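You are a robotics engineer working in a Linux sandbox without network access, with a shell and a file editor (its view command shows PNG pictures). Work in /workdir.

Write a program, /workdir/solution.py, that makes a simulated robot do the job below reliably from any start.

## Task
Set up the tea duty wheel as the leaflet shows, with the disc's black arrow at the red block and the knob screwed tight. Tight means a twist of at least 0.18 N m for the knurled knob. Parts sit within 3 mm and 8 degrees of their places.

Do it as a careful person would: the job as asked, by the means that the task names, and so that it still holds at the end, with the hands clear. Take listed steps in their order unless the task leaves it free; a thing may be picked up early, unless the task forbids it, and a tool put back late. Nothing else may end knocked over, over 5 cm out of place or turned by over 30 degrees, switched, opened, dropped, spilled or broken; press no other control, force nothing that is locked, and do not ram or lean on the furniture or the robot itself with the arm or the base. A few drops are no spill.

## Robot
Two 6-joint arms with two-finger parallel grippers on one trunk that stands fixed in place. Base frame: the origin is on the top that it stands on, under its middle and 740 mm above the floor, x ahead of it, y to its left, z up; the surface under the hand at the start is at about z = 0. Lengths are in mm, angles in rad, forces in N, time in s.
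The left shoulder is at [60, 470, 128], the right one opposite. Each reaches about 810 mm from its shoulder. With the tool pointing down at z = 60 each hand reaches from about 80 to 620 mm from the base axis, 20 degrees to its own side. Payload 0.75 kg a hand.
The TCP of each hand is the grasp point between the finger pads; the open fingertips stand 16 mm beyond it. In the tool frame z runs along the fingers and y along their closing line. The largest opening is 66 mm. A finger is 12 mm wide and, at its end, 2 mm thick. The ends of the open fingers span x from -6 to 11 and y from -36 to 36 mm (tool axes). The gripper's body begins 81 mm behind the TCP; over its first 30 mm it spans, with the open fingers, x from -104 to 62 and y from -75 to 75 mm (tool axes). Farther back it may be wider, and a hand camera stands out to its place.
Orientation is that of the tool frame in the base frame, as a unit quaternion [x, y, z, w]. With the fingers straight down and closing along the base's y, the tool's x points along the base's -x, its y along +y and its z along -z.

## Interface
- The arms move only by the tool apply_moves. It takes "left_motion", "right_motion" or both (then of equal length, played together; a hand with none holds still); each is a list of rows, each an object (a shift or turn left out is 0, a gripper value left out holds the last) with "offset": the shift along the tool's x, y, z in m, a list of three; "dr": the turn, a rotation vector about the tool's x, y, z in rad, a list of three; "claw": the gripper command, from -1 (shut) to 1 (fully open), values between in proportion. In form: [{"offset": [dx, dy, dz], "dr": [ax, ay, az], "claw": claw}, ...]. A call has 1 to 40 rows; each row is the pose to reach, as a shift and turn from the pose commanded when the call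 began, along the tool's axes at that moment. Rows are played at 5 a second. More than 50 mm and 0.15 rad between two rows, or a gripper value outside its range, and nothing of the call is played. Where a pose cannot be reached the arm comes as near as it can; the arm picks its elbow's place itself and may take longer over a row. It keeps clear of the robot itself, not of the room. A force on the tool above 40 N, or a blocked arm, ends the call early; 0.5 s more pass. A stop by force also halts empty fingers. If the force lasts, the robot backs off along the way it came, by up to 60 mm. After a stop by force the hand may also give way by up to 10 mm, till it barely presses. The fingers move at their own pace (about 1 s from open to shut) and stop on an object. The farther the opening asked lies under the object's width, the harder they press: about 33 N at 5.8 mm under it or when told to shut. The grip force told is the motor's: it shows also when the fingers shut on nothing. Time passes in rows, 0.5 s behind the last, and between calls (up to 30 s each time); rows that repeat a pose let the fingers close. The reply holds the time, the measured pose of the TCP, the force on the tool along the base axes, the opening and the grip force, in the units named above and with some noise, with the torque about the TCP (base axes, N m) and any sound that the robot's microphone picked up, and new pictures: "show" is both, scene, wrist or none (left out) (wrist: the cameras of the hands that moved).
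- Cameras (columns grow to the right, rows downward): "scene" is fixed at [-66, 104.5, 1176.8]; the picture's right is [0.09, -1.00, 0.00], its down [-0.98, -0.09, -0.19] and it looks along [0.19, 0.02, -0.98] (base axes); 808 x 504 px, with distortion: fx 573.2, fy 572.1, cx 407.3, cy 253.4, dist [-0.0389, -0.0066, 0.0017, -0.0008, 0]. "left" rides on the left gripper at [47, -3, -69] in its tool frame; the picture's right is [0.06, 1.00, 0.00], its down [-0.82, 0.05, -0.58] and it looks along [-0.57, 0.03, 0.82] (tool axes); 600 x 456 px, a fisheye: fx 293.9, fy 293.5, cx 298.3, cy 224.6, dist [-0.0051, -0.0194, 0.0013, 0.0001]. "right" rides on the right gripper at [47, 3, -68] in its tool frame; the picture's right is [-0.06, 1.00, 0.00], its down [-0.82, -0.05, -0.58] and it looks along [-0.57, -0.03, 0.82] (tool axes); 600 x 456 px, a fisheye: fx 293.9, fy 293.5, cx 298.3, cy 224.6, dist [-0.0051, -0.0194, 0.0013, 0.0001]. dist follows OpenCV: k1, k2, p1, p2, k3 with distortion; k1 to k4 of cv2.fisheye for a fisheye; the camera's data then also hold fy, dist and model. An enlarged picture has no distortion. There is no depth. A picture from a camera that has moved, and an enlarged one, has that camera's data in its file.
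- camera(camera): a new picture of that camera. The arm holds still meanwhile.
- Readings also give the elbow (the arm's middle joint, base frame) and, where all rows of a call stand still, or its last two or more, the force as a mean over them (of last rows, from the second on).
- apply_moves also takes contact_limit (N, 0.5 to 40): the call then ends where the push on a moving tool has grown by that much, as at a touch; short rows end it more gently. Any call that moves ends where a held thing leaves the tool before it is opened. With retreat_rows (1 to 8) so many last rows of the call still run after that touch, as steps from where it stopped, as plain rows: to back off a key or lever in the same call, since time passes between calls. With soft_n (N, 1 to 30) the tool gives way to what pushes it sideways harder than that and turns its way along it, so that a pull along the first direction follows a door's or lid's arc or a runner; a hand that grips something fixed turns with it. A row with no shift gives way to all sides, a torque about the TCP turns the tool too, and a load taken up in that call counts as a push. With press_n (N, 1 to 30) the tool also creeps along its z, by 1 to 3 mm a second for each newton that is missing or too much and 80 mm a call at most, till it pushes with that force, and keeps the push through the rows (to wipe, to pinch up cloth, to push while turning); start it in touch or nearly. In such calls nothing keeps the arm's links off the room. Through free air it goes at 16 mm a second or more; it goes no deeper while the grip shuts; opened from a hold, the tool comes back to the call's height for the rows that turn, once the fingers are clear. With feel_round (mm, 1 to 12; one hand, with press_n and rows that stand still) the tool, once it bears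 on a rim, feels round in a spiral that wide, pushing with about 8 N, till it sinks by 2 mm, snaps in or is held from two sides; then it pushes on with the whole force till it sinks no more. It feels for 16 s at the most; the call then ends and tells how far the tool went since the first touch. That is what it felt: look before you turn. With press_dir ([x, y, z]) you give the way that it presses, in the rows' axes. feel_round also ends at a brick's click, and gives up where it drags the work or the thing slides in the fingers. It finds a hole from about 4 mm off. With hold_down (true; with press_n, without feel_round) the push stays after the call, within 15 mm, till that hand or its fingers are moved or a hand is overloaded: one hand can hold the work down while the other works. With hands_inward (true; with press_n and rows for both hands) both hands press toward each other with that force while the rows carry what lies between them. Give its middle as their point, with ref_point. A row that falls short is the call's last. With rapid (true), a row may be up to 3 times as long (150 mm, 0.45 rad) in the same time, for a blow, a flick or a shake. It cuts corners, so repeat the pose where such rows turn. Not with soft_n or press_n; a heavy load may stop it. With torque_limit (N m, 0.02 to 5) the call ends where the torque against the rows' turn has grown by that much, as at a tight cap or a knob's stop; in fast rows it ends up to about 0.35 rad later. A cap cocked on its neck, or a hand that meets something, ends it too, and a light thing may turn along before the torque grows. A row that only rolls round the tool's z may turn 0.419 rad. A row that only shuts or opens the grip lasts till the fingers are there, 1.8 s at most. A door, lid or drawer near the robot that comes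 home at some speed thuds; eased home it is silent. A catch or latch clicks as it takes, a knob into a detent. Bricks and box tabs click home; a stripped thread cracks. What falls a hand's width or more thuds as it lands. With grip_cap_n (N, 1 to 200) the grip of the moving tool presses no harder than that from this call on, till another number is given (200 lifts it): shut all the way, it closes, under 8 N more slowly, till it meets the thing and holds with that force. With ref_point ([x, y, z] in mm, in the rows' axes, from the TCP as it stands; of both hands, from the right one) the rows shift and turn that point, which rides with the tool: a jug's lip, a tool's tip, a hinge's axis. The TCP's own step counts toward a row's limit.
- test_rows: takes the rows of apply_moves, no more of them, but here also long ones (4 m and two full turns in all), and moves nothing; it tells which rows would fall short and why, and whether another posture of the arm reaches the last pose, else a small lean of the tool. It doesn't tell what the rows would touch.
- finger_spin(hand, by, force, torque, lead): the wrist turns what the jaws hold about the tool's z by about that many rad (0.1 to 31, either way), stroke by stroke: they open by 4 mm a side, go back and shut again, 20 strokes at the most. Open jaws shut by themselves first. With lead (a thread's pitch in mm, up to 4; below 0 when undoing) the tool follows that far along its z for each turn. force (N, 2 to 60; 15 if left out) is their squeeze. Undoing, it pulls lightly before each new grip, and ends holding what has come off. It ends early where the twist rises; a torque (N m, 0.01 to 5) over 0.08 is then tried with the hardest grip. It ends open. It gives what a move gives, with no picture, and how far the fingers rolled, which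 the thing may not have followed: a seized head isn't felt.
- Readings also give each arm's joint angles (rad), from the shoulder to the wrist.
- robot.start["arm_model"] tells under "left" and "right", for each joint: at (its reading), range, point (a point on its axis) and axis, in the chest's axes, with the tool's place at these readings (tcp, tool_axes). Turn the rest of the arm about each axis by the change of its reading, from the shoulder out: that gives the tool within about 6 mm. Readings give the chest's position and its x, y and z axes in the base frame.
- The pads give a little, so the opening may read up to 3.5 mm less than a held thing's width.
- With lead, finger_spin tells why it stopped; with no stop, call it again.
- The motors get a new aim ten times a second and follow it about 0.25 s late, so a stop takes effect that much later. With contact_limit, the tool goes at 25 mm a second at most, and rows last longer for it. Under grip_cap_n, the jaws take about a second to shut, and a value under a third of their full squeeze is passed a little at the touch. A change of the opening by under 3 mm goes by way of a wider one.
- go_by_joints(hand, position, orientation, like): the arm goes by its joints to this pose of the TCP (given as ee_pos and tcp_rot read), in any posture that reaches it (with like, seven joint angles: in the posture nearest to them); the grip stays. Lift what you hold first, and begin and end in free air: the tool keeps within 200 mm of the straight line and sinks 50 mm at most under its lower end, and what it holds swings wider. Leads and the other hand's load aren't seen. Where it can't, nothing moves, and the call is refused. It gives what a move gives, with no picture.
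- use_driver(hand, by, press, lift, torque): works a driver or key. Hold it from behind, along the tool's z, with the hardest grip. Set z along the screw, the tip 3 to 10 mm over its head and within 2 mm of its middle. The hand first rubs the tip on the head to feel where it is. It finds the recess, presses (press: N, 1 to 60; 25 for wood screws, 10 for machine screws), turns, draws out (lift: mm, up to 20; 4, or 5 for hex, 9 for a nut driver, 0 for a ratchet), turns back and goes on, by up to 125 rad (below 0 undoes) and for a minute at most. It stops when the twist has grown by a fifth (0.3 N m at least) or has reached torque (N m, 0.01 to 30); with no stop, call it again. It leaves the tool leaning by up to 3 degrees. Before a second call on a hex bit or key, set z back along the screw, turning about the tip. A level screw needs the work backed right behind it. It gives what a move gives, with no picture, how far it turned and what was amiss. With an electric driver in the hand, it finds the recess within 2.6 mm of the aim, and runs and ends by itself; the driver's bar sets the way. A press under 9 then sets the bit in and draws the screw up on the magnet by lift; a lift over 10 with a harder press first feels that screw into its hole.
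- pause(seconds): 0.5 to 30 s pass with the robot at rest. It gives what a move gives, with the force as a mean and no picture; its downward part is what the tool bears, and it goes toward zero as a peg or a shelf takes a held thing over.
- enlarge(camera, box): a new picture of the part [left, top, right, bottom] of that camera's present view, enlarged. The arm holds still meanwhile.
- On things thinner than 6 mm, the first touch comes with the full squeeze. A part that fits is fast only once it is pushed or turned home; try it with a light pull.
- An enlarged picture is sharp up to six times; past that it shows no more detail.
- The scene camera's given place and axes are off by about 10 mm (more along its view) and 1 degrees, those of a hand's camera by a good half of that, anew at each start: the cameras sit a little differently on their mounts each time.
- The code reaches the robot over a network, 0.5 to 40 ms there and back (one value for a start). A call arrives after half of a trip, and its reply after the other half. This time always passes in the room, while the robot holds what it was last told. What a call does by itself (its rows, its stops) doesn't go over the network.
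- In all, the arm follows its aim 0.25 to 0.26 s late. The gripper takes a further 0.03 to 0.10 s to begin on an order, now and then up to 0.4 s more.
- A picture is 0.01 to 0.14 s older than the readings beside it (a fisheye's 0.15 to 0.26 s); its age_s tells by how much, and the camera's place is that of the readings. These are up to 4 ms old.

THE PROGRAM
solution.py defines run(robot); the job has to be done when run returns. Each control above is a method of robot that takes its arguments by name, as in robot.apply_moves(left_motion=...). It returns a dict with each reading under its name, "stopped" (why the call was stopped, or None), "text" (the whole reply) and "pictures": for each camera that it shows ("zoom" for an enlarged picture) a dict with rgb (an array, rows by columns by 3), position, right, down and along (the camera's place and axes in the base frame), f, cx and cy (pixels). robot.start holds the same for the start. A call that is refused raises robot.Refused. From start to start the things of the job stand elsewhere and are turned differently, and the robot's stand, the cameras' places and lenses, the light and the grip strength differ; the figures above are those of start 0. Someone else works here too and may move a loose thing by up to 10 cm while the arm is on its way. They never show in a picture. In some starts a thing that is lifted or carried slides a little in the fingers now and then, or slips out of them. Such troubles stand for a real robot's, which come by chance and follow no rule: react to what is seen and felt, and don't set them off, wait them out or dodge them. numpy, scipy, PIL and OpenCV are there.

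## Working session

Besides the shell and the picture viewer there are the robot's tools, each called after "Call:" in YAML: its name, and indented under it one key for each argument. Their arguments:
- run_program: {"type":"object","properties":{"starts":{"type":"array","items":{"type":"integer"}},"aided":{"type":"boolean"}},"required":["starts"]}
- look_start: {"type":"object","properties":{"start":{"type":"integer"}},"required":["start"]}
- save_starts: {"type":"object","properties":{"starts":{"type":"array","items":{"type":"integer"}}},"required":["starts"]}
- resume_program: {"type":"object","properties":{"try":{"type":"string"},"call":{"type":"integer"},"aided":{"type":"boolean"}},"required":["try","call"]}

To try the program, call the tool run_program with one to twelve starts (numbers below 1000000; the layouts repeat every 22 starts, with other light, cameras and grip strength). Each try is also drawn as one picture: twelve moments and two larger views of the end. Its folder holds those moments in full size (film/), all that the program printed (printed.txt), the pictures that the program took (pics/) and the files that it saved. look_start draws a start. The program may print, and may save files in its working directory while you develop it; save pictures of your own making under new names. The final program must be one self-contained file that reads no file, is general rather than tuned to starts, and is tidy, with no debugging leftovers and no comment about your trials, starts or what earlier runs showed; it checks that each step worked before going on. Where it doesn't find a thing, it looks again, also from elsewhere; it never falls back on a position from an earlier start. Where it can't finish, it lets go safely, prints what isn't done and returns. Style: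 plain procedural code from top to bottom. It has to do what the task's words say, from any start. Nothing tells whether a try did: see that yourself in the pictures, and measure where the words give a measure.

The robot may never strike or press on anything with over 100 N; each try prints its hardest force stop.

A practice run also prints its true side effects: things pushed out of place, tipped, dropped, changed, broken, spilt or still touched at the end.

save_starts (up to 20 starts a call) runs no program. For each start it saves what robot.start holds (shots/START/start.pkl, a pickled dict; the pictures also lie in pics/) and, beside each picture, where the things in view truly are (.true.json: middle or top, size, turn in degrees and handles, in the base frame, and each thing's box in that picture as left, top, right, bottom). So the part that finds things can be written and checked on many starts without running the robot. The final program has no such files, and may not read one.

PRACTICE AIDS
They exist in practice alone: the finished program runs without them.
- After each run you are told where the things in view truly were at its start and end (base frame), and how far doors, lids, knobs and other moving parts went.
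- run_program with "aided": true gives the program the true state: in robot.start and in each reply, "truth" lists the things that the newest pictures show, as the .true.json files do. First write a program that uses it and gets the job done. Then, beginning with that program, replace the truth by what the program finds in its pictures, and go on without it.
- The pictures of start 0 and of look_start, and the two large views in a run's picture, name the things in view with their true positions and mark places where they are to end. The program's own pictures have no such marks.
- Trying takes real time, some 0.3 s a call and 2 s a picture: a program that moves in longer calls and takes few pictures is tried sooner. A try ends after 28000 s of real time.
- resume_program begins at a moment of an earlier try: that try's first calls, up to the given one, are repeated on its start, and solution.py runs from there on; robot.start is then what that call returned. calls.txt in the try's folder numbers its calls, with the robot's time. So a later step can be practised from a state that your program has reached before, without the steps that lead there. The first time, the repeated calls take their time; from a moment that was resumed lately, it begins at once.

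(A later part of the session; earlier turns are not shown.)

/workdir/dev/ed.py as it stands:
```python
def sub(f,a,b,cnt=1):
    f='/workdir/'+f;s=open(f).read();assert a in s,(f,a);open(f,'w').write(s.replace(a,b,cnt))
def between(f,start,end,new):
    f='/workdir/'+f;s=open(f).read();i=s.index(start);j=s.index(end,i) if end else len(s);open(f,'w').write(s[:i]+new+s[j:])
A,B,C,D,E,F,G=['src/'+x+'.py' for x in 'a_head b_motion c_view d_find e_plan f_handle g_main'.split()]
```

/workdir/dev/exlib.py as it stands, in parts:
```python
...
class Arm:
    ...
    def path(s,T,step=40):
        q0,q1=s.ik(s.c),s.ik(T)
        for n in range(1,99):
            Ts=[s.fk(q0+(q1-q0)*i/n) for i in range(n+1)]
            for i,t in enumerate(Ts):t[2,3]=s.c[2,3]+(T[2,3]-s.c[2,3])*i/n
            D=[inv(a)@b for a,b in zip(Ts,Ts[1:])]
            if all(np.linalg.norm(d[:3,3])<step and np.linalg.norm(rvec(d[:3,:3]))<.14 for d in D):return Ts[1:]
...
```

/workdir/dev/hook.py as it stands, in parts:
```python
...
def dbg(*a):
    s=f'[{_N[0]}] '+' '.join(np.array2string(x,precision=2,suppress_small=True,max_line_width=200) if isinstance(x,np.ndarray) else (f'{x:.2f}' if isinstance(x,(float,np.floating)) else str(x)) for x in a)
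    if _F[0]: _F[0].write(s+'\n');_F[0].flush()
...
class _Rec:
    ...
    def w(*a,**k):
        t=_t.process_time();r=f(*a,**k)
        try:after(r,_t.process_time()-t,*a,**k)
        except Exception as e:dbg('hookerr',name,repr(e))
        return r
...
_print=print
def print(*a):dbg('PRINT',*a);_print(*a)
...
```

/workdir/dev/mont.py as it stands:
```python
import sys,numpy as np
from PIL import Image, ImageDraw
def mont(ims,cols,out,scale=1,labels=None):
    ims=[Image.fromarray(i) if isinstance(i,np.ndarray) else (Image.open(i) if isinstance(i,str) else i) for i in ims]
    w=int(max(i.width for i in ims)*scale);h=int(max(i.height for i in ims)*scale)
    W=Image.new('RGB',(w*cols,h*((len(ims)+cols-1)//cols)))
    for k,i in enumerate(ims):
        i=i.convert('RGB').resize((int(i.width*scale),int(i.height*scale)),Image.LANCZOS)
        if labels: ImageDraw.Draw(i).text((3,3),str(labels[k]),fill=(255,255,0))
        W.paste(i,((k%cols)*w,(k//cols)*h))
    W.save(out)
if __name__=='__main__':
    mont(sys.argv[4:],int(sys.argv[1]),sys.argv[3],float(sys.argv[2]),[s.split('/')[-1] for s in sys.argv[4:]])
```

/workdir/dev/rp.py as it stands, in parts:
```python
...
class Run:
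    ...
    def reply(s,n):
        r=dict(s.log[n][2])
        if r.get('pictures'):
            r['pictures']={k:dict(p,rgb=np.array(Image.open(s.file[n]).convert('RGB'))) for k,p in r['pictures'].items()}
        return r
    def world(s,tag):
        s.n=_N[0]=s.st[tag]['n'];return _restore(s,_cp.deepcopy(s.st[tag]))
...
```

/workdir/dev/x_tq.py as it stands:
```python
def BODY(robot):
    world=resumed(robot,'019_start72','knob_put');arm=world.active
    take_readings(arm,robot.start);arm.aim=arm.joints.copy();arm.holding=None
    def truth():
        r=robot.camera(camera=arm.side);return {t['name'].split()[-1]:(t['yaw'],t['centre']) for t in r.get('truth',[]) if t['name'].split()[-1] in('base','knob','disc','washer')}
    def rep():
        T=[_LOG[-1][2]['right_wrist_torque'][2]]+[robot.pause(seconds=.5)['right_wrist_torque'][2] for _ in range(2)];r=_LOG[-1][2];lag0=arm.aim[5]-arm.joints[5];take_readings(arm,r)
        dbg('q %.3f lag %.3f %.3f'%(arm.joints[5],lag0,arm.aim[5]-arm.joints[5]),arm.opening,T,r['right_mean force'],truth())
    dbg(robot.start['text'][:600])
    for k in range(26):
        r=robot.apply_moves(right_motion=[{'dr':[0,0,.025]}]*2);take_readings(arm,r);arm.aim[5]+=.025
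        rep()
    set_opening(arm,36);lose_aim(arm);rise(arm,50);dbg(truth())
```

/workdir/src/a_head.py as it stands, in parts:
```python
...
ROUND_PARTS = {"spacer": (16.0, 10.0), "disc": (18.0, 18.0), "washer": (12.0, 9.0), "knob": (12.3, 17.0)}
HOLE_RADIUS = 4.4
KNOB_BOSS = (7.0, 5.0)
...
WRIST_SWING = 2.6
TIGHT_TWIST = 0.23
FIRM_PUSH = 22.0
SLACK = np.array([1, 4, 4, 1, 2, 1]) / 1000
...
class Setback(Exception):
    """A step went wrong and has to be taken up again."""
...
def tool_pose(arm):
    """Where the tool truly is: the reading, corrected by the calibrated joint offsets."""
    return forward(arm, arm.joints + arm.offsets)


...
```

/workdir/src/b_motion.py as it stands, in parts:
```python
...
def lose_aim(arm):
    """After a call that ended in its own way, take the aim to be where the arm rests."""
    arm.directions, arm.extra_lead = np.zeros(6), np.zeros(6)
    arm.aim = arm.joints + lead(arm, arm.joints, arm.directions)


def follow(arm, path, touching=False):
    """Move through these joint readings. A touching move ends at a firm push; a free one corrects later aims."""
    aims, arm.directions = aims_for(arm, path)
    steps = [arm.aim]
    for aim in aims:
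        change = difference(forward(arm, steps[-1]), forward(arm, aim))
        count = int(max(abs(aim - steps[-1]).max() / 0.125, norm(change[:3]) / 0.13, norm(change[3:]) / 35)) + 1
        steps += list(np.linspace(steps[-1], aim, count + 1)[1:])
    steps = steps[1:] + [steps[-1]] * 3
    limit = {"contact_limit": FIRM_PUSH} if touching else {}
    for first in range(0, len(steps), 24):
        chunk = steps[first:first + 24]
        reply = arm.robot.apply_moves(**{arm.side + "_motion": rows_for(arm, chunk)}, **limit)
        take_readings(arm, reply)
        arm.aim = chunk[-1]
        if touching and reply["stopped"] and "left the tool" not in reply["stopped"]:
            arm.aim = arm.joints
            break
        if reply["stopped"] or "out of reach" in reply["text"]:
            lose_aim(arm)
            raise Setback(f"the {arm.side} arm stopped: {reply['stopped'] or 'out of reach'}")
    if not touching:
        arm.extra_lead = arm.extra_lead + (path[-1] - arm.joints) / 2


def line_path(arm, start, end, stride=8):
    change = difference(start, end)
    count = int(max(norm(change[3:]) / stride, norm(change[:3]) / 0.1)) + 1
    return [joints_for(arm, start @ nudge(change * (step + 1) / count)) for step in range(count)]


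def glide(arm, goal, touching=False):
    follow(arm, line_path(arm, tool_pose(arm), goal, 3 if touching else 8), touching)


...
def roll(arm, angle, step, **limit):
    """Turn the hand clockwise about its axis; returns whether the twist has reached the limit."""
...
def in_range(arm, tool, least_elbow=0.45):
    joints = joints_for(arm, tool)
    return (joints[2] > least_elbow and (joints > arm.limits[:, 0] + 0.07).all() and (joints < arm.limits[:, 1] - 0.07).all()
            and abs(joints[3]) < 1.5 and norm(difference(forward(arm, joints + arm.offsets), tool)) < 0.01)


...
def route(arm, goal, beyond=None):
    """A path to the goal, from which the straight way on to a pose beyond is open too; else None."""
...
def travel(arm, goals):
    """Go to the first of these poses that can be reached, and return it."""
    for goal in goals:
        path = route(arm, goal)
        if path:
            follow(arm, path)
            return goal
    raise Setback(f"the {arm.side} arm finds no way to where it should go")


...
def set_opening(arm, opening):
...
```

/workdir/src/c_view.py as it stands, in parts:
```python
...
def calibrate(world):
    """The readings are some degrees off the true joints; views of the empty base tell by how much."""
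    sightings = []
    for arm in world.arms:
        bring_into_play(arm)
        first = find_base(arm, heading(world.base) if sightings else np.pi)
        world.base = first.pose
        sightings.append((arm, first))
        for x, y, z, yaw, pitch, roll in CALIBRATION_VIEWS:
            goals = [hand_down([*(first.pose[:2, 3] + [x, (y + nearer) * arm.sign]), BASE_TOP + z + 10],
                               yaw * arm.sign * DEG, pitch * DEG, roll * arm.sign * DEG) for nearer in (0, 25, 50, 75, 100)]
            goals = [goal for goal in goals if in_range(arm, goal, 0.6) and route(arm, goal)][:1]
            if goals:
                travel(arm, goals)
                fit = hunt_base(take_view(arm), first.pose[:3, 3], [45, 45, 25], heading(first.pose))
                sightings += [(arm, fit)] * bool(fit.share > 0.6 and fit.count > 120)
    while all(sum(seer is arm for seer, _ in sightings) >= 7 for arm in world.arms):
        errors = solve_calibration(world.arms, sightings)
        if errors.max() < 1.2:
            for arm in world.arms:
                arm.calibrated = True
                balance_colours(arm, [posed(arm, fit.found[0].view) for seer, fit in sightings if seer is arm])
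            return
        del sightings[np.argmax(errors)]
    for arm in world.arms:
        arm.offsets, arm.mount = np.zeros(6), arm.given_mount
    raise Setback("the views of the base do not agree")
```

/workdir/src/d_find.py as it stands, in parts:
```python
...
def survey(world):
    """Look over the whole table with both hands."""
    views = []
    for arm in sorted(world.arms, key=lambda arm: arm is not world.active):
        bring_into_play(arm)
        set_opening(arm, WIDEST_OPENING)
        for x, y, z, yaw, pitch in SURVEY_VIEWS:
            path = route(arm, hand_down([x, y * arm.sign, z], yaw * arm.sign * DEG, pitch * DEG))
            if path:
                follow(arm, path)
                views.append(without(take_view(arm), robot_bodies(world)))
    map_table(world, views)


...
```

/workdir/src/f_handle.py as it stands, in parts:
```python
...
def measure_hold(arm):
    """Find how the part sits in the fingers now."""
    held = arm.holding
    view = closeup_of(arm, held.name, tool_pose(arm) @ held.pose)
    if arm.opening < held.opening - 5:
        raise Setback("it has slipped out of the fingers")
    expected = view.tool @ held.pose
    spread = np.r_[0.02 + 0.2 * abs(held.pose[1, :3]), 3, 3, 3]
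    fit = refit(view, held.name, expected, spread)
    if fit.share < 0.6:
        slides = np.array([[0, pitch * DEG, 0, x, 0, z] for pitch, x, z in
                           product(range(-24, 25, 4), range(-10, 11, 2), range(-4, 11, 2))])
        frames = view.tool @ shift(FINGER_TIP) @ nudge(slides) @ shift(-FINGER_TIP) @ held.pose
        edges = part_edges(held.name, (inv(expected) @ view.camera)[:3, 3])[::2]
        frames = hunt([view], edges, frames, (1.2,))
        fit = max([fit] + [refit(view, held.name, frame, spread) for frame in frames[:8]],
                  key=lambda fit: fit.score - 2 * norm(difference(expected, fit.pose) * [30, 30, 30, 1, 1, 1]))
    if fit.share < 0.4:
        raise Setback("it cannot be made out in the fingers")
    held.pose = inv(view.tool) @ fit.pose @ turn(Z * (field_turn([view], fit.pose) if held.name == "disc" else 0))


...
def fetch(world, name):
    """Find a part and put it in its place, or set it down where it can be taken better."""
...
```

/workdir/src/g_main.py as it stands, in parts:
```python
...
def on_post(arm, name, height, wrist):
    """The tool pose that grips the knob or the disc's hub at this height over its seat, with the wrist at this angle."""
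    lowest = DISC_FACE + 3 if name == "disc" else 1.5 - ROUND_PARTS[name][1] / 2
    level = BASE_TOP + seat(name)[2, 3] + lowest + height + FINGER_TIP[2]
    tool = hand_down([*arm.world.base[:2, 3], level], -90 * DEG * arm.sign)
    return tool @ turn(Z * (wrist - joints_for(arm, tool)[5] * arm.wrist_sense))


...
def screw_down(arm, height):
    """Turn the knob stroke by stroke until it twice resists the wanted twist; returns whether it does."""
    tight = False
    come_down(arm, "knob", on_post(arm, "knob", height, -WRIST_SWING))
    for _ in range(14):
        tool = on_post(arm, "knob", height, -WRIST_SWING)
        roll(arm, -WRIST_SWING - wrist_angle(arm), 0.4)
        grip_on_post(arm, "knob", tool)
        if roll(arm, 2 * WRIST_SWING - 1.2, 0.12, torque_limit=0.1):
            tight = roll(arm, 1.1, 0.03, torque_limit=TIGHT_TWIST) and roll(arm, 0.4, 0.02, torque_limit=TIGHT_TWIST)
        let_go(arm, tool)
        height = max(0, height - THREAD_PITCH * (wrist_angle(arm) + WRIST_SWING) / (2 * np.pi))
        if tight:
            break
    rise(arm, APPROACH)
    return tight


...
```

```bash
cd /workdir; cat > /tmp/e1.py <<'EOF'
from ed import *
sub(A,"TIGHT_TWIST = 0.23\n","TIGHT_TWIST = 0.22\nLAST_TWIST = 0.3\n")
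sub(F,"""            tight = roll(arm, 1.1, 0.03, torque_limit=TIGHT_TWIST) and roll(arm, 0.4, 0.02, torque_limit=TIGHT_TWIST)
""","""            tight = roll(arm, 1.1, 0.03, torque_limit=TIGHT_TWIST)
        if tight:
            roll(arm, 0.35, 0.02, torque_limit=LAST_TWIST)
""")
sub(F,'"""Turn the knob stroke by stroke until it twice resists the wanted twist; returns whether it does."""',
 '"""Turn the knob stroke by stroke until it resists the wanted twist, then a little more; returns whether it did."""')
sub(F,"else 1.5 - ROUND_PARTS[name][1] / 2","else 4 - ROUND_PARTS[name][1] / 2")
sub(B,'''    """Move through these joint readings. A touching move ends at a firm push; a free one corrects later aims."""''',
'''    """Move through these joint readings; returns whether they were all in reach.

    A touching move ends at a firm push; a free one corrects later aims.
    """''')
sub(B,'''            lose_aim(arm)
            raise Setback(f"the {arm.side} arm stopped: {reply['stopped'] or 'out of reach'}")
    if not touching:
        arm.extra_lead = arm.extra_lead + (path[-1] - arm.joints) / 2
''','''            lose_aim(arm)
            if reply["stopped"]:
                raise Setback(f"the {arm.side} arm stopped: {reply['stopped']}")
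            return False
    if not touching:
        arm.extra_lead = arm.extra_lead + (path[-1] - arm.joints) / 2
    return True
''')
sub(B,'''    follow(arm, line_path(arm, tool_pose(arm), goal, 3 if touching else 8), touching)
''','''    if not follow(arm, line_path(arm, tool_pose(arm), goal, 3 if touching else 8), touching):
        raise Setback(f"the {arm.side} arm does not reach far enough")
''')
sub(B,'''        if path:
            follow(arm, path)
            return goal
''','''        if path and follow(arm, path):
            return
''')
sub(B,'"""Go to the first of these poses that can be reached, and return it."""','"""Go to the first of these poses that can be reached."""')
sub(D,'''            if path:
                follow(arm, path)
                views.append''','''            if path and follow(arm, path):
                views.append''')
sub(F,'''    follow(arm, path)
    set_opening(arm, grasp.opening)
''','''    if not follow(arm, path):
        raise Setback("the hand does not get there")
    set_opening(arm, grasp.opening)
''')
sub(C,'''            goals = [goal for goal in goals if in_range(arm, goal, 0.6) and route(arm, goal)][:1]
            if goals:
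                travel(arm, goals)
                fit''','''            path = next(filter(None, (route(arm, goal) for goal in goals if in_range(arm, goal, 0.6))), None)
            if path and follow(arm, path):
                fit''')
EOF
./py /tmp/e1.py; grep -n "travel(" src/*.py; grep -h "refit\|^\[.*picked" runs/019_start7[25]/dbg.txt | head -70
```

```text
src/b_motion.py:161:def travel(arm, goals):
src/b_motion.py:172:    travel(arm, [hand_down([290, y * arm.sign, 290], -20 * DEG * arm.sign) for y in (400, 350)])
src/c_view.py:361:        travel(arm, [hand_down([x, y * arm.sign, z], 0, 5 * DEG) for z in (220, 180)])
src/c_view.py:390:                travel(arm, goals)
src/d_find.py:288:        travel(arm, [tool for tool in look_poses(arm, point)
src/f_handle.py:87:    travel(arm, [goal for goal in goals if in_range(arm, goal, 0.5)] + goals)
src/f_handle.py:112:        travel(arm, [lifted_clear(arm, above)])
src/f_handle.py:162:    travel(arm, [shift(Z * 40) @ tool])
src/f_handle.py:197:        travel(arm, look_poses(arm, world.base[:3, 3] + Z * 20))
src/g_main.py:14:    travel(arm, [lifted_clear(arm, tool)])
[261]   refit spacer 0.93 99 [ 0.14 -0.11  0.    0.37 -1.17 -3.15]
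[265] picked 30.60
[271]   refit spacer 0.93 86 [ 3.97  0.51 -0.    0.13 -1.77 -3.45]
[278]   refit spacer 0.90 83 [ 0.02 -0.23 -0.   -0.03 -0.07 -0.11]
[316]   refit disc 0.86 163 [-0.14 -0.23 -0.   -0.27 -0.48 -0.95]
[321] picked 35.00
[326]   refit disc 0.87 135 [-0.   -0.19  0.   -0.33 -0.92 -0.58]
[331]   refit disc 0.85 134 [-0.03 -0.05  0.   -0.06 -0.    0.05]
[364]   refit washer 0.97 105 [ 0.13  0.04 -0.   -1.01 -0.34 -1.34]
[368] picked 23.00
[373]   refit washer 0.60 44 [ 1.93 12.08  0.01  0.56 -0.74  2.13]
[380]   refit washer 0.73 51 [ 1.03  2.15 -0.02 -0.2   0.21 -0.6 ]
[421]   refit knob 0.84 76 [-0.07  0.17 -0.    2.79  0.39  5.17]
[443]   refit knob 1.00 90 [ 0.07 -0.07  0.   -1.25 -1.01  0.92]
[447] picked 24.50
[449]   refit knob 1.00 70 [-0.33 -0.46 -0.   -0.36  0.22 -0.97]
[473]   refit knob 0.99 89 [-0.09  0.1   0.    0.15 -0.61 -0.54]
[477] picked 24.00
[482]   refit knob 1.00 72 [ 0.37  0.35 -0.   -1.61  0.5  -0.44]
[489]   refit knob 1.00 72 [ 0.3   0.17  0.   -0.1   0.1  -0.14]
[252]   refit spacer 1.00 107 [-0.19  0.03 -0.    0.04 -0.13 -1.06]
[256] picked 30.90
[264]   refit spacer 0.99 88 [-3.3   0.73 -0.   -0.64 -0.99 -1.98]
[271]   refit spacer 0.98 87 [ 0.08  0.25  0.   -0.01  0.   -0.02]
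[312]   refit disc 0.86 168 [ 0.33  0.5  -0.   -0.04  0.85 -2.2 ]
[316] picked 35.00
[323]   refit disc 0.81 131 [ 0.54  0.73 -0.    0.47  1.21 -2.25]
[328]   refit disc 0.82 132 [ 0.04 -0.07 -0.   -0.   -0.05  0.02]
[362]   refit washer 1.00 109 [ 0.06 -0.05 -0.    0.12  0.4  -0.89]
[366] picked 22.10
[371]   refit washer 0.98 89 [-3.69  2.46  0.    0.53  1.14 -1.87]
[378]   refit washer 0.89 80 [ 0.17 -0.7   0.    0.02 -0.05  0.24]
[790]   refit knob 0.79 71 [-0.    0.01 -0.    0.53  0.23  3.  ]
[795] picked 24.50
[797]   refit knob 0.99 70 [-1.8   0.35  0.   -0.41 -0.1   0.22]
[819]   refit knob 0.80 72 [-0.01  0.12  0.    1.05  1.19  3.05]
[823] picked 24.80
[828]   refit knob 0.97 72 [ 1.04 -0.75  0.    0.25 -0.35 -0.05]
[835]   refit knob 0.97 73 [-1.1   0.9  -0.   -0.34 -0.53 -0.48]Traceback (most recent call last):
  File "/tmp/e1.py", line 3, in <module>
    sub(F,"""            tight = roll(arm, 1.1, 0.03, torque_limit=TIGHT_TWIST) and roll(arm, 0.4, 0.02, torque_limit=TIGHT_TWIST)
    ~~~^^^^^^^^^^^^^^^^^^^^^^^^^^^^^^^^^^^^^^^^^^^^^^^^^^^^^^^^^^^^^^^^^^^^^^^^^^^^^^^^^^^^^^^^^^^^^^^^^^^^^^^^^^^^^^^^^^^^^^^^^^^
    ""","""            tight = roll(arm, 1.1, 0.03, torque_limit=TIGHT_TWIST)
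    ^^^^^^^^^^^^^^^^^^^^^^^^^^^^^^^^^^^^^^^^^^^^^^^^^^^^^^^^^^^^^^^^^^^^^^^^^
            if tight:
            ^^^^^^^^^
                roll(arm, 0.35, 0.02, torque_limit=LAST_TWIST)
                ^^^^^^^^^^^^^^^^^^^^^^^^^^^^^^^^^^^^^^^^^^^^^^
    """)
    ^^^^
  File "/workdir/dev/ed.py", line 2, in sub
    f='/workdir/'+f;s=open(f).read();assert a in s,(f,a);open(f,'w').write(s.replace(a,b,cnt))
                                            ^^^^^^
AssertionError: ('/workdir/src/f_handle.py', '            tight = roll(arm, 1.1, 0.03, torque_limit=TIGHT_TWIST) and roll(arm, 0.4, 0.02, torque_limit=TIGHT_TWIST)\n')
```

```bash
cd /workdir; sed -i '2d' /tmp/e1.py; sed -i 's/^sub(F,"""            tight/sub(G,"""            tight/; s/^sub(F,'"'"'"""Turn the knob/sub(G,'"'"'"""Turn the knob/; s/^sub(F,"else 1.5/sub(G,"else 1.5/' /tmp/e1.py; ./py /tmp/e1.py; ./mk; grep -n "TWIST" src/*.py; grep -A6 -h "picked" runs/018_*/dbg.txt | grep refit | awk '{print $3, $4}' | sort | awk '{a[$1]=a[$1]" "$2} END{for(k in a)print k, a[k]}'
```

```text
src/a_head.py:59:TIGHT_TWIST = 0.22
src/a_head.py:60:LAST_TWIST = 0.3
src/g_main.py:51:            tight = roll(arm, 1.1, 0.03, torque_limit=TIGHT_TWIST)
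src/g_main.py:53:            roll(arm, 0.35, 0.02, torque_limit=LAST_TWIST)
orange  0.89 0.93 0.94 0.98 0.99 0.99 0.99 0.99 0.99 1.00 1.00 1.00 1.00 1.00 1.00 1.00 1.00
spacer  0.85 0.85 0.87 0.88 0.89 0.89 0.90 0.91 0.91 0.92
purple  0.97 0.98 0.99 0.99 0.99 0.99 0.99 0.99 1.00 1.00 1.00 1.00 1.00 1.00
red  0.82 0.84 0.89 0.89 0.91 0.96 0.97 0.98 0.99 0.99 1.00 1.00 1.00 1.00
yellow  0.91 0.93 0.94 0.94 0.97 0.97 0.98 0.98 0.99 0.99 1.00 1.00 1.00 1.00
disc  0.34 0.51 0.52 0.65 0.71 0.71 0.73 0.74 0.74 0.74 0.75 0.75 0.75 0.75 0.75 0.76 0.76 0.76 0.76 0.77 0.77 0.77 0.77 0.77 0.77 0.77 0.77 0.77 0.77 0.77 0.78 0.78 0.78 0.78 0.78 0.78 0.78 0.78 0.79 0.79 0.79 0.79 0.79 0.79 0.79 0.79 0.79 0.80 0.80 0.80 0.80 0.80 0.80 0.80 0.81 0.81 0.81 0.81 0.81 0.81 0.81 0.81 0.81 0.81 0.81 0.81 0.81 0.81 0.81 0.82 0.82 0.82 0.82 0.82 0.82 0.83 0.83 0.83 0.83 0.83 0.83 0.83 0.84 0.84 0.85 0.85 0.85 0.85 0.85 0.85 0.85 0.86 0.86 0.86 0.86 0.87 0.87 0.87 0.87 0.87 0.87 0.87 0.88 0.88 0.88 0.88 0.88 0.89 0.89 0.89 0.89 0.89 0.89 0.89 0.90 0.90 0.90 0.92 0.92 0.94
green  0.98 0.99 0.99 0.99 1.00 1.00 1.00 1.00 1.00 1.00 1.00 1.00 1.00 1.00 1.00
blue  0.91 0.92 0.93 0.95 0.96 0.97 0.98 0.99 0.99 0.99 1.00 1.00 1.00 1.00 1.00 1.00
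```

```bash
cd /workdir; cat > /tmp/e2.py <<'EOF'
from ed import *
sub(F,"    if fit.share < 0.6:\n        slides","    if fit.share < 0.85:\n        slides")
sub(A,"HOLE_RADIUS = 4.4","HOLE_RADIUS = 4.5")
EOF
./py /tmp/e2.py; cat > /tmp/t.py <<'EOF'
exec(open('/workdir/dev/rp.py').read())
for run in ('019_start72','019_start75','019_start69','019_start67'):
    R=Run(run)
    L=[l for l in open(R.dir+'/dbg.txt')]
    import re
    for i,l in enumerate(L):
        if 'plan' in l and 'washer' in l: print(run,l.strip())
        if 'refit washer' in l: print('   ',l.strip())
EOF
./py /tmp/t.py | grep -v PRINT
```

```text
019_start72 [360] plan right washer cost 0.09 w 24.00 holdtilt 0.00 tooltilt 2.49 rest None 1.76
    [364]   refit washer 0.97 105 [ 0.13  0.04 -0.   -1.01 -0.34 -1.34]
    [373]   refit washer 0.60 44 [ 1.93 12.08  0.01  0.56 -0.74  2.13]
    [380]   refit washer 0.73 51 [ 1.03  2.15 -0.02 -0.2   0.21 -0.6 ]
019_start75 [358] plan right washer cost 0.05 w 24.00 holdtilt 0.00 tooltilt 1.05 rest None 2.08
    [362]   refit washer 1.00 109 [ 0.06 -0.05 -0.    0.12  0.4  -0.89]
    [371]   refit washer 0.98 89 [-3.69  2.46  0.    0.53  1.14 -1.87]
    [378]   refit washer 0.89 80 [ 0.17 -0.7   0.    0.02 -0.05  0.24]
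019_start69 [671] plan right washer cost 1.90 w 24.00 holdtilt 10.00 tooltilt 9.87 rest [300. -90.  10.] 66.11
    [675]   refit washer 0.93 84 [ 0.02 -0.03  0.    0.04 -0.57 -2.14]
    [681]   refit washer 0.94 74 [-0.92  0.94  0.    0.09  0.49  0.29]
019_start69 [700] plan right washer cost 0.04 w 24.00 holdtilt 0.00 tooltilt 0.78 rest None 1.73
    [704]   refit washer 1.00 108 [-0.08 -0.05 -0.   -0.04 -0.09  0.4 ]
    [713]   refit washer 0.91 80 [ 1.75  3.44  0.    0.87 -0.35  0.11]
    [720]   refit washer 0.89 77 [-1.03  0.09 -0.   -0.2   0.03  0.5 ]
019_start67 [353] plan right washer cost 0.05 w 24.00 holdtilt 0.00 tooltilt 1.24 rest None 1.99
    [357]   refit washer 1.00 108 [-0.01  0.   -0.    0.3  -0.07 -0.39]
    [368]   refit washer 0.97 85 [ 2.71  2.93  0.    1.02 -0.88 -0.61]
    [375]   refit washer 0.90 79 [-0.14 -0.35 -0.   -0.18  0.16  0.57]
```

```bash
cd /workdir; cat > /tmp/t.py <<'EOF'
exec(open('/workdir/dev/rp.py').read())
R=Run('019_start72');w=R.world('disc');w.placed.append('disc');w.places['disc']=[]
try: fetch(w,'washer')
except Exception as e: _print(repr(e))
EOF
./py /tmp/t.py
```

```text
[358] fit_part washer 0.69 147 [  39.63 -175.97    5.78] near [  42. -178.   20.] tilt 3.54 1.98
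[360] plan right washer cost 0.13 w 24.00 holdtilt 0.00 tooltilt 3.54 rest None 1.30
[364]   refit washer 0.95 103 [ 0.12  0.1  -0.    0.2  -1.05 -1.31]
[366]   touch [ 0.39  1.29  4.77 -1.17 -1.18 -0.92]
[368] picked 23.00
[373]   refit washer 0.61 43 [-12.37   1.9    0.     0.69   0.38   2.16]
[373]   refit washer 0.98 89 [ 0.55  1.94 -0.    0.5   0.28  1.25]
[373]   refit washer 0.97 88 [ 4.41  1.1  -0.    0.45  0.1   1.35]
[373]   refit washer 0.98 89 [ 8.18  0.29 -0.    0.86  1.66  3.42]
[373]   refit washer 0.97 88 [ 8.33  0.26 -0.    0.44  0.08 -0.48]
[373]   refit washer 0.98 89 [12.04 -0.52  0.    0.76  1.33  3.6 ]
[373]   refit washer 0.98 89 [12.19 -0.57 -0.    0.42  0.02 -0.4 ]
[373]   refit washer 0.65 44 [-5.33  0.8   0.    0.81  1.02  1.65]
[373]   refit washer 0.63 43 [-3.    0.55  0.    0.69  0.69  1.51]
[375]   base [217.21  19.1   25.81] 179.91 0.06 share 0.99 197
[380]   refit washer 0.99 91 [ 0.02  0.26  0.   -0.02 -0.02 -0.03]
[383]   touch [ 3.16 18.57  0.24 -5.89  0.49  2.99]
[384]   touch [ 3.31 17.8   0.14 -6.34  1.33 -9.23]
[385]   touch [ 3.19 18.16  0.07 -6.34  1.08 -7.21]
[386]   touch [ 3.21 18.32  0.06 -6.43  1.04 -4.49]
[388] released
[388] CHECKPOINT washer_put
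```

```bash
cd /workdir; ./mk; cp -r src /tmp/src_021
```

```text
(no output)
```

Call:
run_program:
  starts: [88,89,92,94,95,96,97,98,99,100,102,107]

```text
start 88: the program ran to its end; ended at 1765 s after 1134 calls; force stops 0; side effects: none; picture: runs/021_start88/film.png
truly, at the start (base frame, mm): wheel base middle [215.0, 20.0, 43.0], turned -90.0 degrees; red name block middle [264.0, 181.0, 23.0], turned -3.0 degrees; yellow name block middle [150.0, 270.0, 23.0], turned -102.0 degrees; green name block middle [254.0, 244.0, 23.0], turned -48.0 degrees; blue name block middle [76.0, 215.0, 15.0], turned -99.0 degrees; purple name block middle [267.0, 358.0, 23.0], turned 21.0 degrees; orange name block middle [75.0, 310.0, 13.0], turned -80.0 degrees; black spacer middle [152.0, -336.0, 15.0], turned 64.0 degrees; duty disc middle [235.0, -195.0, 19.0], turned 25.0 degrees; pink washer middle [46.0, -96.0, 5.0], turned -94.0 degrees; knurled knob middle [36.0, -250.0, 9.0], turned 178.0 degrees; teal work board middle [270.0, 20.0, 5.0], turned -90.0 degrees; tea duty wheel leaflet middle [543.0, 420.0, 133.0], turned -90.0 degrees
truly, at the end (base frame, mm): wheel base middle [216.0, 18.0, 43.0], turned -121.0 degrees; red name block middle [148.0, 59.0, 30.0], turned -120.0 degrees; yellow name block middle [147.0, -21.0, 30.0], turned -61.0 degrees; green name block middle [215.0, -60.0, 30.0], turned -1.0 degrees; blue name block middle [284.0, -22.0, 30.0], turned 59.0 degrees; purple name block middle [285.0, 57.0, 30.0], turned 119.0 degrees; orange name block middle [217.0, 98.0, 30.0], turned 179.0 degrees; duty disc middle [216.0, 19.0, 45.0], turned -32.0 degrees; pink washer middle [216.0, 19.0, 59.0], turned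 -48.0 degrees; knurled knob middle [216.0, 18.0, 72.0], turned -50.0 degrees; tea duty wheel leaflet middle [543.0, 420.0, 133.0], turned -90.0 degrees
knob: the arrow cannot be made out
knob: the arrow cannot be made out
knob: the arrow cannot be made out
knob: the arrow cannot be made out
knob: the arrow cannot be made out
knob: the arrow cannot be made out
knob: the arrow cannot be made out
knob: the arrow cannot be made out
knob: the arrow cannot be made out
knob: the arrow cannot be made out
Not done: knob
calls 1134 wall 2541 cpu 268

start 89: the program ran to its end; ended at 1291 s after 766 calls; force stops 0; side effects: none; picture: runs/021_start89/film.png
truly, at the start (base frame, mm): wheel base middle [190.0, 24.0, 43.0], turned -178.0 degrees; red name block middle [261.0, 233.0, 23.0], turned 153.0 degrees; yellow name block middle [152.0, 282.0, 23.0], turned 153.0 degrees; green name block middle [318.0, 307.0, 23.0], turned 58.0 degrees; blue name block middle [170.0, 182.0, 23.0], turned 17.0 degrees; purple name block middle [302.0, 380.0, 23.0], turned 142.0 degrees; orange name block middle [217.0, 396.0, 21.0], turned -155.0 degrees; black spacer middle [38.0, -143.0, 5.0], turned -175.0 degrees; duty disc middle [235.0, -195.0, 19.0], turned 25.0 degrees; pink washer middle [109.0, -248.0, 15.0], turned 65.0 degrees; knurled knob middle [215.0, -300.0, 19.0], turned -80.0 degrees; teal work board middle [270.0, 20.0, 5.0], turned -90.0 degrees; tea duty wheel leaflet middle [546.0, 410.0, 133.0], turned -90.0 degrees
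truly, at the end (base frame, mm): wheel base middle [192.0, 20.0, 43.0], turned 174.0 degrees; red name block middle [129.0, 66.0, 30.0], turned -126.0 degrees; yellow name block middle [120.0, -13.0, 30.0], turned -66.0 degrees; green name block middle [183.0, -59.0, 30.0], turned -6.0 degrees; blue name block middle [256.0, -27.0, 30.0], turned 54.0 degrees; purple name block middle [265.0, 52.0, 30.0], turned 114.0 degrees; orange name block middle [201.0, 98.0, 30.0], turned 174.0 degrees; black spacer middle [192.0, 20.0, 31.0], turned 146.0 degrees; duty disc middle [192.0, 19.0, 45.0], turned -128.0 degrees; pink washer middle [193.0, 20.0, 58.0], turned 37.0 degrees; knurled knob middle [192.0, 20.0, 71.0], turned -82.0 degrees; tea duty wheel leaflet middle [546.0, 410.0, 133.0], turned -90.0 degrees
The wheel is set up.
calls 766 wall 1991 cpu 204

start 92: the program ran to its end; ended at 1376 s after 842 calls; force stops 0; side effects: none; picture: runs/021_start92/film.png
truly, at the start (base frame, mm): wheel base middle [223.0, 19.0, 43.0], turned 100.0 degrees; red name block middle [330.0, 185.0, 23.0], turned -82.0 degrees; yellow name block middle [230.0, 290.0, 23.0], turned -65.0 degrees; green name block middle [377.0, 281.0, 23.0], turned 159.0 degrees; blue name block middle [158.0, 220.0, 13.0], turned -68.0 degrees; purple name block middle [367.0, 370.0, 23.0], turned -20.0 degrees; orange name block middle [202.0, 350.0, 23.0], turned -7.0 degrees; black spacer middle [251.0, -334.0, 15.0], turned -85.0 degrees; duty disc middle [346.0, -217.0, 19.0], turned 67.0 degrees; pink washer middle [201.0, -300.0, 15.0], turned 111.0 degrees; knurled knob middle [240.0, -280.0, 19.0], turned -90.0 degrees; teal work board middle [370.0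, 20.0, 5.0], turned -90.0 degrees
truly, at the end (base frame, mm): wheel base middle [223.0, 15.0, 43.0], turned 99.0 degrees; red name block middle [145.0, 3.0, 30.0], turned -81.0 degrees; yellow name block middle [195.0, -58.0, 30.0], turned -20.0 degrees; green name block middle [273.0, -45.0, 30.0], turned 39.0 degrees; blue name block middle [302.0, 28.0, 30.0], turned 99.0 degrees; purple name block middle [252.0, 89.0, 30.0], turned 159.0 degrees; orange name block middle [173.0, 77.0, 30.0], turned -141.0 degrees; duty disc middle [223.0, 16.0, 45.0], turned -83.0 degrees; pink washer middle [223.0, 15.0, 58.0], turned 145.0 degrees; knurled knob middle [223.0, 15.0, 71.0], turned -105.0 degrees; tea duty wheel leaflet middle [643.0, 420.0, 133.0], turned -90.0 degrees
knob: the arrow cannot be made out
The wheel is set up.
calls 842 wall 2102 cpu 221

start 94: the program ran to its end; ended at 1550 s after 934 calls; force stops 0; side effects: none; picture: runs/021_start94/film.png
truly, at the start (base frame, mm): wheel base middle [215.0, 20.0, 43.0], turned -90.0 degrees; red name block middle [230.0, 185.0, 23.0], turned -82.0 degrees; yellow name block middle [171.0, 249.0, 23.0], turned 178.0 degrees; green name block middle [324.0, 249.0, 23.0], turned 127.0 degrees; blue name block middle [108.0, 177.0, 23.0], turned 115.0 degrees; purple name block middle [311.0, 368.0, 23.0], turned 78.0 degrees; orange name block middle [123.0, 346.0, 23.0], turned 114.0 degrees; black spacer middle [104.0, -339.0, 15.0], turned 172.0 degrees; duty disc middle [252.0, -264.0, 19.0], turned -95.0 degrees; pink washer middle [38.0, -176.0, 5.0], turned -37.0 degrees; knurled knob middle [88.0, -289.0, 11.0], turned -32.0 degrees; tea duty wheel leaflet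 middle [543.0, 420.0, 133.0], turned -90.0 degrees; teal work board middle [270.0, 20.0, 5.0], turned -90.0 degrees
truly, at the end (base frame, mm): wheel base middle [213.0, 20.0, 43.0], turned -91.0 degrees; red name block middle [134.0, 22.0, 30.0], turned -90.0 degrees; yellow name block middle [174.0, -48.0, 30.0], turned -31.0 degrees; green name block middle [252.0, -48.0, 30.0], turned 29.0 degrees; blue name block middle [293.0, 20.0, 30.0], turned 89.0 degrees; purple name block middle [254.0, 88.0, 30.0], turned 149.0 degrees; orange name block middle [175.0, 89.0, 30.0], turned -151.0 degrees; duty disc middle [213.0, 20.0, 45.0], turned -92.0 degrees; pink washer middle [214.0, 20.0, 58.0], turned -62.0 degrees; knurled knob middle [213.0, 20.0, 71.0], turned 29.0 degrees; tea duty wheel leaflet middle [543.0, 420.0, 133.0], turned -90.0 degrees
knob: the right arm does not reach far enough
The wheel is set up.
calls 934 wall 2260 cpu 241

start 95: the program ran to its end; ended at 2778 s after 6211 calls; force stops 0; side effects: none; picture: runs/021_start95/film.png
truly, at the start (base frame, mm): wheel base middle [202.0, -17.0, 43.0], turned 2.0 degrees; red name block middle [244.0, 168.0, 23.0], turned -138.0 degrees; yellow name block middle [212.0, 267.0, 23.0], turned -128.0 degrees; green name block middle [319.0, 274.0, 23.0], turned 110.0 degrees; blue name block middle [172.0, 203.0, 23.0], turned -176.0 degrees; purple name block middle [309.0, 366.0, 23.0], turned 1.0 degrees; orange name block middle [180.0, 403.0, 19.0], turned -128.0 degrees; black spacer middle [33.0, -168.0, 5.0], turned 109.0 degrees; duty disc middle [255.0, -227.0, 19.0], turned -74.0 degrees; pink washer middle [117.0, -170.0, 15.0], turned 16.0 degrees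; knurled knob middle [127.0, -301.0, 19.0], turned -42.0 degrees; tea duty wheel leaflet middle [543.0, 420.0, 133.0], turned -90.0 degrees; teal work board middle [270.0, 20.0, 5.0], turned -90.0 degrees
truly, at the end (base frame, mm): wheel base middle [202.0, -17.0, 43.0], turned 2.0 degrees; red name block middle [132.0, 20.0, 30.0], turned -118.0 degrees; yellow name block middle [135.0, -58.0, 30.0], turned -58.0 degrees; green name block middle [205.0, -95.0, 30.0], turned 2.0 degrees; blue name block middle [172.0, 203.0, 23.0], turned -176.0 degrees; purple name block middle [309.0, 366.0, 23.0], turned 1.0 degrees; orange name block middle [180.0, 403.0, 19.0], turned -128.0 degrees; black spacer middle [33.0, -168.0, 5.0], turned 109.0 degrees; duty disc middle [255.0, -227.0, 19.0], turned -74.0 degrees; pink washer middle [117.0, -170.0, 15.0], turned 16.0 degrees; knurled knob middle [127.0, -301.0, 19.0], turned -42.0 degrees; tea duty wheel leaflet middle [543.0, 420.0, 133.0], turned -90.0 degrees
orange: the left hand cannot get at it
orange: the right arm finds no way to where it should go
orange: the left hand cannot get at it
orange: the right arm finds no way to where it should go
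orange: the left hand cannot get at it
orange: the right arm finds no way to where it should go
orange: the left hand cannot get at it
orange: the right arm finds no way to where it should go
orange: the left hand cannot get at it
orange: the right arm finds no way to where it should go
orange: the left hand cannot get at it
orange: the right arm finds no way to where it should go
orange: the left hand cannot get at it
orange: the right arm finds no way to where it should go
Not done: orange, purple, blue, spacer, disc, washer, knob
calls 6211 wall 5882 cpu 1685

start 96: the program ran to its end; ended at 1493 s after 1200 calls; force stops 0; side effects: none; picture: runs/021_start96/film.png
truly, at the start (base frame, mm): wheel base middle [215.0, 20.0, 43.0], turned -90.0 degrees; red name block middle [213.0, 209.0, 23.0], turned 175.0 degrees; yellow name block middle [150.0, 270.0, 23.0], turned -102.0 degrees; green name block middle [230.0, 270.0, 23.0], turned -75.0 degrees; blue name block middle [85.0, 196.0, 19.0], turned -48.0 degrees; purple name block middle [170.0, 359.0, 23.0], turned -35.0 degrees; orange name block middle [58.0, 287.0, 13.0], turned 24.0 degrees; black spacer middle [21.0, -310.0, 5.0], turned 80.0 degrees; duty disc middle [235.0, -195.0, 19.0], turned 25.0 degrees; pink washer middle [-30.0, -78.0, 5.0], turned -162.0 degrees; knurled knob middle [124.0, -347.0, 19.0], turned -104.0 degrees; teal work board middle [270.0, 20.0, 5.0], turned -90.0 degrees; tea duty wheel leaflet middle [543.0, 420.0, 133.0], turned -90.0 degrees
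truly, at the end (base frame, mm): wheel base middle [215.0, 19.0, 43.0], turned -91.0 degrees; red name block middle [136.0, 20.0, 30.0], turned -91.0 degrees; yellow name block middle [173.0, -49.0, 30.0], turned -31.0 degrees; green name block middle [253.0, -51.0, 30.0], turned 29.0 degrees; blue name block middle [294.0, 18.0, 30.0], turned 89.0 degrees; purple name block middle [255.0, 87.0, 30.0], turned 149.0 degrees; orange name block middle [176.0, 88.0, 30.0], turned -151.0 degrees; duty disc middle [215.0, 19.0, 45.0], turned -93.0 degrees; pink washer middle [215.0, 19.0, 58.0], turned -166.0 degrees; knurled knob middle [215.0, 19.0, 71.0], turned -133.0 degrees; tea duty wheel leaflet middle [543.0, 420.0, 133.0], turned -90.0 degrees
knob: the arrow cannot be made out
knob: the arrow cannot be made out
knob: the arrow cannot be made out
The wheel is set up.
calls 1200 wall 2440 cpu 289

start 97: the program ran to its end; ended at 1604 s after 1461 calls; force stops 0; side effects: none; picture: runs/021_start97/film.png
truly, at the start (base frame, mm): wheel base middle [190.0, -18.0, 43.0], turned -90.0 degrees; red name block middle [176.0, 132.0, 23.0], turned 79.0 degrees; yellow name block middle [137.0, 209.0, 23.0], turned 169.0 degrees; green name block middle [275.0, 194.0, 23.0], turned -32.0 degrees; blue name block middle [125.0, 147.0, 23.0], turned -95.0 degrees; purple name block middle [240.0, 317.0, 23.0], turned -61.0 degrees; orange name block middle [106.0, 345.0, 23.0], turned 148.0 degrees; black spacer middle [-33.0, 166.0, 5.0], turned -12.0 degrees; duty disc middle [243.0, -292.0, 19.0], turned 90.0 degrees; pink washer middle [100.0, -313.0, 15.0], turned -66.0 degrees; knurled knob middle [116.0, -358.0, 19.0], turned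 159.0 degrees; teal work board middle [245.0, -18.0, 5.0], turned -90.0 degrees; tea duty wheel leaflet middle [543.0, 420.0, 133.0], turned -90.0 degrees
truly, at the end (base frame, mm): wheel base middle [191.0, -21.0, 43.0], turned -90.0 degrees; red name block middle [113.0, -20.0, 30.0], turned -90.0 degrees; yellow name block middle [152.0, -88.0, 30.0], turned -31.0 degrees; green name block middle [231.0, -89.0, 30.0], turned 30.0 degrees; blue name block middle [271.0, -21.0, 30.0], turned 89.0 degrees; purple name block middle [231.0, 47.0, 30.0], turned 150.0 degrees; orange name block middle [152.0, 47.0, 30.0], turned -151.0 degrees; black spacer middle [191.0, -20.0, 31.0], turned 30.0 degrees; duty disc middle [191.0, -20.0, 45.0], turned -91.0 degrees; pink washer middle [191.0, -21.0, 58.0], turned -102.0 degrees; knurled knob middle [191.0, -21.0, 71.0], turned 140.0 degrees; tea duty wheel leaflet middle [543.0, 420.0, 133.0], turned -90.0 degrees
knob: the right arm does not reach far enough
knob: the right arm does not reach far enough
The wheel is set up.
calls 1461 wall 2577 cpu 344

start 98: the program ran to its end; ended at 1447 s after 933 calls; force stops 0; side effects: none; picture: runs/021_start98/film.png
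truly, at the start (base frame, mm): wheel base middle [215.0, 20.0, 43.0], turned -90.0 degrees; red name block middle [194.0, 193.0, 23.0], turned -111.0 degrees; yellow name block middle [61.0, 208.0, 13.0], turned -164.0 degrees; green name block middle [230.0, 270.0, 23.0], turned -75.0 degrees; blue name block middle [51.0, 125.0, 13.0], turned -158.0 degrees; purple name block middle [166.0, 339.0, 23.0], turned -156.0 degrees; orange name block middle [49.0, 291.0, 13.0], turned -159.0 degrees; black spacer middle [-65.0, -117.0, 5.0], turned -179.0 degrees; duty disc middle [249.0, -213.0, 19.0], turned -107.0 degrees; pink washer middle [149.0, -221.0, 15.0], turned -29.0 degrees; knurled knob middle [117.0, -337.0, 19.0], turned 0.0 degrees; teal work board middle [270.0, 20.0, 5.0], turned -90.0 degrees; tea duty wheel leaflet middle [543.0, 420.0, 133.0], turned -90.0 degrees
truly, at the end (base frame, mm): wheel base middle [215.0, 20.0, 43.0], turned -90.0 degrees; red name block middle [135.0, 20.0, 30.0], turned -90.0 degrees; yellow name block middle [175.0, -49.0, 30.0], turned -30.0 degrees; green name block middle [255.0, -49.0, 30.0], turned 29.0 degrees; blue name block middle [294.0, 19.0, 30.0], turned 89.0 degrees; purple name block middle [255.0, 88.0, 30.0], turned 150.0 degrees; orange name block middle [176.0, 88.0, 30.0], turned -151.0 degrees; black spacer middle [215.0, 20.0, 31.0], turned -150.0 degrees; duty disc middle [215.0, 19.0, 45.0], turned -92.0 degrees; pink washer middle [215.0, 19.0, 58.0], turned -23.0 degrees; knurled knob middle [215.0, 20.0, 71.0], turned -42.0 degrees; tea duty wheel leaflet middle [543.0, 420.0, 133.0], turned -90.0 degrees
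knob: the arrow cannot be made out
The wheel is set up.
calls 933 wall 2173 cpu 239

start 99: the program ran to its end; ended at 1295 s after 800 calls; force stops 0; side effects: none; picture: runs/021_start99/film.png
truly, at the start (base frame, mm): wheel base middle [215.0, 20.0, 43.0], turned -90.0 degrees; red name block middle [230.0, 185.0, 23.0], turned -82.0 degrees; yellow name block middle [138.0, 291.0, 23.0], turned 85.0 degrees; green name block middle [287.0, 208.0, 23.0], turned 101.0 degrees; blue name block middle [66.0, 162.0, 13.0], turned -19.0 degrees; purple name block middle [209.0, 398.0, 20.0], turned -152.0 degrees; orange name block middle [80.0, 310.0, 17.0], turned -102.0 degrees; black spacer middle [95.0, -133.0, 13.0], turned -160.0 degrees; duty disc middle [274.0, -194.0, 19.0], turned 16.0 degrees; pink washer middle [-31.0, -208.0, 5.0], turned -89.0 degrees; knurled knob middle [187.0, -308.0, 19.0], turned -62.0 degrees; teal work board middle [270.0, 20.0, 5.0], turned -90.0 degrees; tea duty wheel leaflet middle [543.0, 420.0, 133.0], turned -90.0 degrees
truly, at the end (base frame, mm): wheel base middle [219.0, 15.0, 43.0], turned -91.0 degrees; red name block middle [139.0, 18.0, 30.0], turned -91.0 degrees; yellow name block middle [178.0, -52.0, 30.0], turned -31.0 degrees; green name block middle [257.0, -54.0, 30.0], turned 28.0 degrees; blue name block middle [298.0, 13.0, 30.0], turned 88.0 degrees; purple name block middle [260.0, 83.0, 30.0], turned 149.0 degrees; orange name block middle [181.0, 84.0, 30.0], turned -151.0 degrees; duty disc middle [219.0, 16.0, 45.0], turned -93.0 degrees; pink washer middle [219.0, 15.0, 58.0], turned -165.0 degrees; knurled knob middle [219.0, 15.0, 71.0], turned -62.0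 degrees; tea duty wheel leaflet middle [543.0, 420.0, 133.0], turned -90.0 degrees
knob: the arrow cannot be made out
The wheel is set up.
calls 800 wall 1948 cpu 187

start 100: the program ran to its end; ended at 1313 s after 812 calls; force stops 0; side effects: none; picture: runs/021_start100/film.png
truly, at the start (base frame, mm): wheel base middle [215.0, 20.0, 43.0], turned -90.0 degrees; red name block middle [235.0, 204.0, 23.0], turned -65.0 degrees; yellow name block middle [169.0, 313.0, 23.0], turned 99.0 degrees; green name block middle [262.0, 279.0, 23.0], turned 161.0 degrees; blue name block middle [47.0, 190.0, 13.0], turned -23.0 degrees; purple name block middle [248.0, 377.0, 23.0], turned 90.0 degrees; orange name block middle [81.0, 346.0, 17.0], turned 105.0 degrees; black spacer middle [59.0, -251.0, 5.0], turned 65.0 degrees; duty disc middle [274.0, -202.0, 19.0], turned 42.0 degrees; pink washer middle [65.0, -143.0, 5.0], turned 42.0 degrees; knurled knob middle [139.0, -345.0, 19.0], turned -171.0 degrees; tea duty wheel leaflet middle [543.0, 420.0, 133.0], turned -90.0 degrees; teal work board middle [270.0, 20.0, 5.0], turned -90.0 degrees
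truly, at the end (base frame, mm): wheel base middle [216.0, 18.0, 43.0], turned -93.0 degrees; red name block middle [137.0, 21.0, 30.0], turned -93.0 degrees; yellow name block middle [173.0, -49.0, 30.0], turned -33.0 degrees; green name block middle [252.0, -53.0, 30.0], turned 27.0 degrees; blue name block middle [295.0, 14.0, 30.0], turned 87.0 degrees; purple name block middle [258.0, 84.0, 30.0], turned 147.0 degrees; orange name block middle [180.0, 88.0, 30.0], turned -153.0 degrees; duty disc middle [215.0, 18.0, 45.0], turned -93.0 degrees; pink washer middle [216.0, 17.0, 58.0], turned 4.0 degrees; knurled knob middle [216.0, 18.0, 71.0], turned -172.0 degrees; tea duty wheel leaflet middle [543.0, 420.0, 133.0], turned -90.0 degrees
orange: the left arm does not reach far enough
The wheel is set up.
calls 812 wall 2038 cpu 205

start 102: the program ran to its end; ended at 1356 s after 842 calls; force stops 0; side effects: none; picture: runs/021_start102/film.png
truly, at the start (base frame, mm): wheel base middle [215.0, 20.0, 43.0], turned -90.0 degrees; red name block middle [259.0, 155.0, 23.0], turned -176.0 degrees; yellow name block middle [83.0, 204.0, 17.0], turned 104.0 degrees; green name block middle [254.0, 258.0, 23.0], turned 163.0 degrees; blue name block middle [150.0, 185.0, 23.0], turned -95.0 degrees; purple name block middle [202.0, 381.0, 23.0], turned 39.0 degrees; orange name block middle [161.0, 310.0, 23.0], turned 98.0 degrees; black spacer middle [-47.0, -191.0, 5.0], turned -26.0 degrees; duty disc middle [259.0, -265.0, 19.0], turned -102.0 degrees; pink washer middle [222.0, -142.0, 15.0], turned 132.0 degrees; knurled knob middle [90.0, -311.0, 12.0], turned -156.0 degrees; teal work board middle [270.0, 20.0, 5.0],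 turned -90.0 degrees; tea duty wheel leaflet middle [543.0, 420.0, 133.0], turned -90.0 degrees
truly, at the end (base frame, mm): wheel base middle [213.0, 19.0, 43.0], turned -91.0 degrees; red name block middle [134.0, 21.0, 30.0], turned -92.0 degrees; yellow name block middle [172.0, -49.0, 30.0], turned -32.0 degrees; green name block middle [250.0, -50.0, 30.0], turned 28.0 degrees; blue name block middle [292.0, 17.0, 30.0], turned 88.0 degrees; purple name block middle [254.0, 86.0, 30.0], turned 149.0 degrees; orange name block middle [176.0, 89.0, 30.0], turned -151.0 degrees; duty disc middle [213.0, 20.0, 45.0], turned -93.0 degrees; pink washer middle [213.0, 20.0, 58.0], turned 124.0 degrees; knurled knob middle [213.0, 19.0, 71.0], turned -125.0 degrees; tea duty wheel leaflet middle [543.0, 420.0, 133.0], turned -90.0 degrees
The wheel is set up.
calls 842 wall 2090 cpu 225

start 107: the program ran to its end; ended at 1662 s after 1276 calls; force stops 0; side effects: none; picture: runs/021_start107/film.png
truly, at the start (base frame, mm): wheel base middle [215.0, 20.0, 43.0], turned -90.0 degrees; red name block middle [274.0, 228.0, 23.0], turned 10.0 degrees; yellow name block middle [76.0, 246.0, 13.0], turned -10.0 degrees; green name block middle [169.0, 267.0, 23.0], turned 168.0 degrees; blue name block middle [86.0, 174.0, 18.0], turned 75.0 degrees; purple name block middle [144.0, 362.0, 23.0], turned -4.0 degrees; orange name block middle [78.0, 321.0, 13.0], turned 106.0 degrees; black spacer middle [4.0, -162.0, 5.0], turned -47.0 degrees; duty disc middle [235.0, -195.0, 19.0], turned 25.0 degrees; pink washer middle [235.0, -322.0, 15.0], turned 6.0 degrees; knurled knob middle [146.0, -328.0, 19.0], turned 157.0 degrees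; teal work board middle [270.0, 20.0, 5.0], turned -90.0 degrees; tea duty wheel leaflet middle [543.0, 420.0, 133.0], turned -90.0 degrees
truly, at the end (base frame, mm): wheel base middle [215.0, 19.0, 43.0], turned -92.0 degrees; red name block middle [135.0, 23.0, 30.0], turned -92.0 degrees; yellow name block middle [172.0, -48.0, 30.0], turned -32.0 degrees; green name block middle [251.0, -51.0, 30.0], turned 27.0 degrees; blue name block middle [293.0, 16.0, 30.0], turned 88.0 degrees; purple name block middle [257.0, 86.0, 30.0], turned 147.0 degrees; orange name block middle [178.0, 89.0, 30.0], turned -153.0 degrees; duty disc middle [215.0, 18.0, 45.0], turned -94.0 degrees; pink washer middle [215.0, 20.0, 58.0], turned 25.0 degrees; knurled knob middle [215.0, 19.0, 71.0], turned 136.0 degrees; tea duty wheel leaflet middle [543.0, 420.0, 133.0], turned -90.0 degrees
green: the right hand cannot get at it
The wheel is set up.
calls 1276 wall 2616 cpu 333
```

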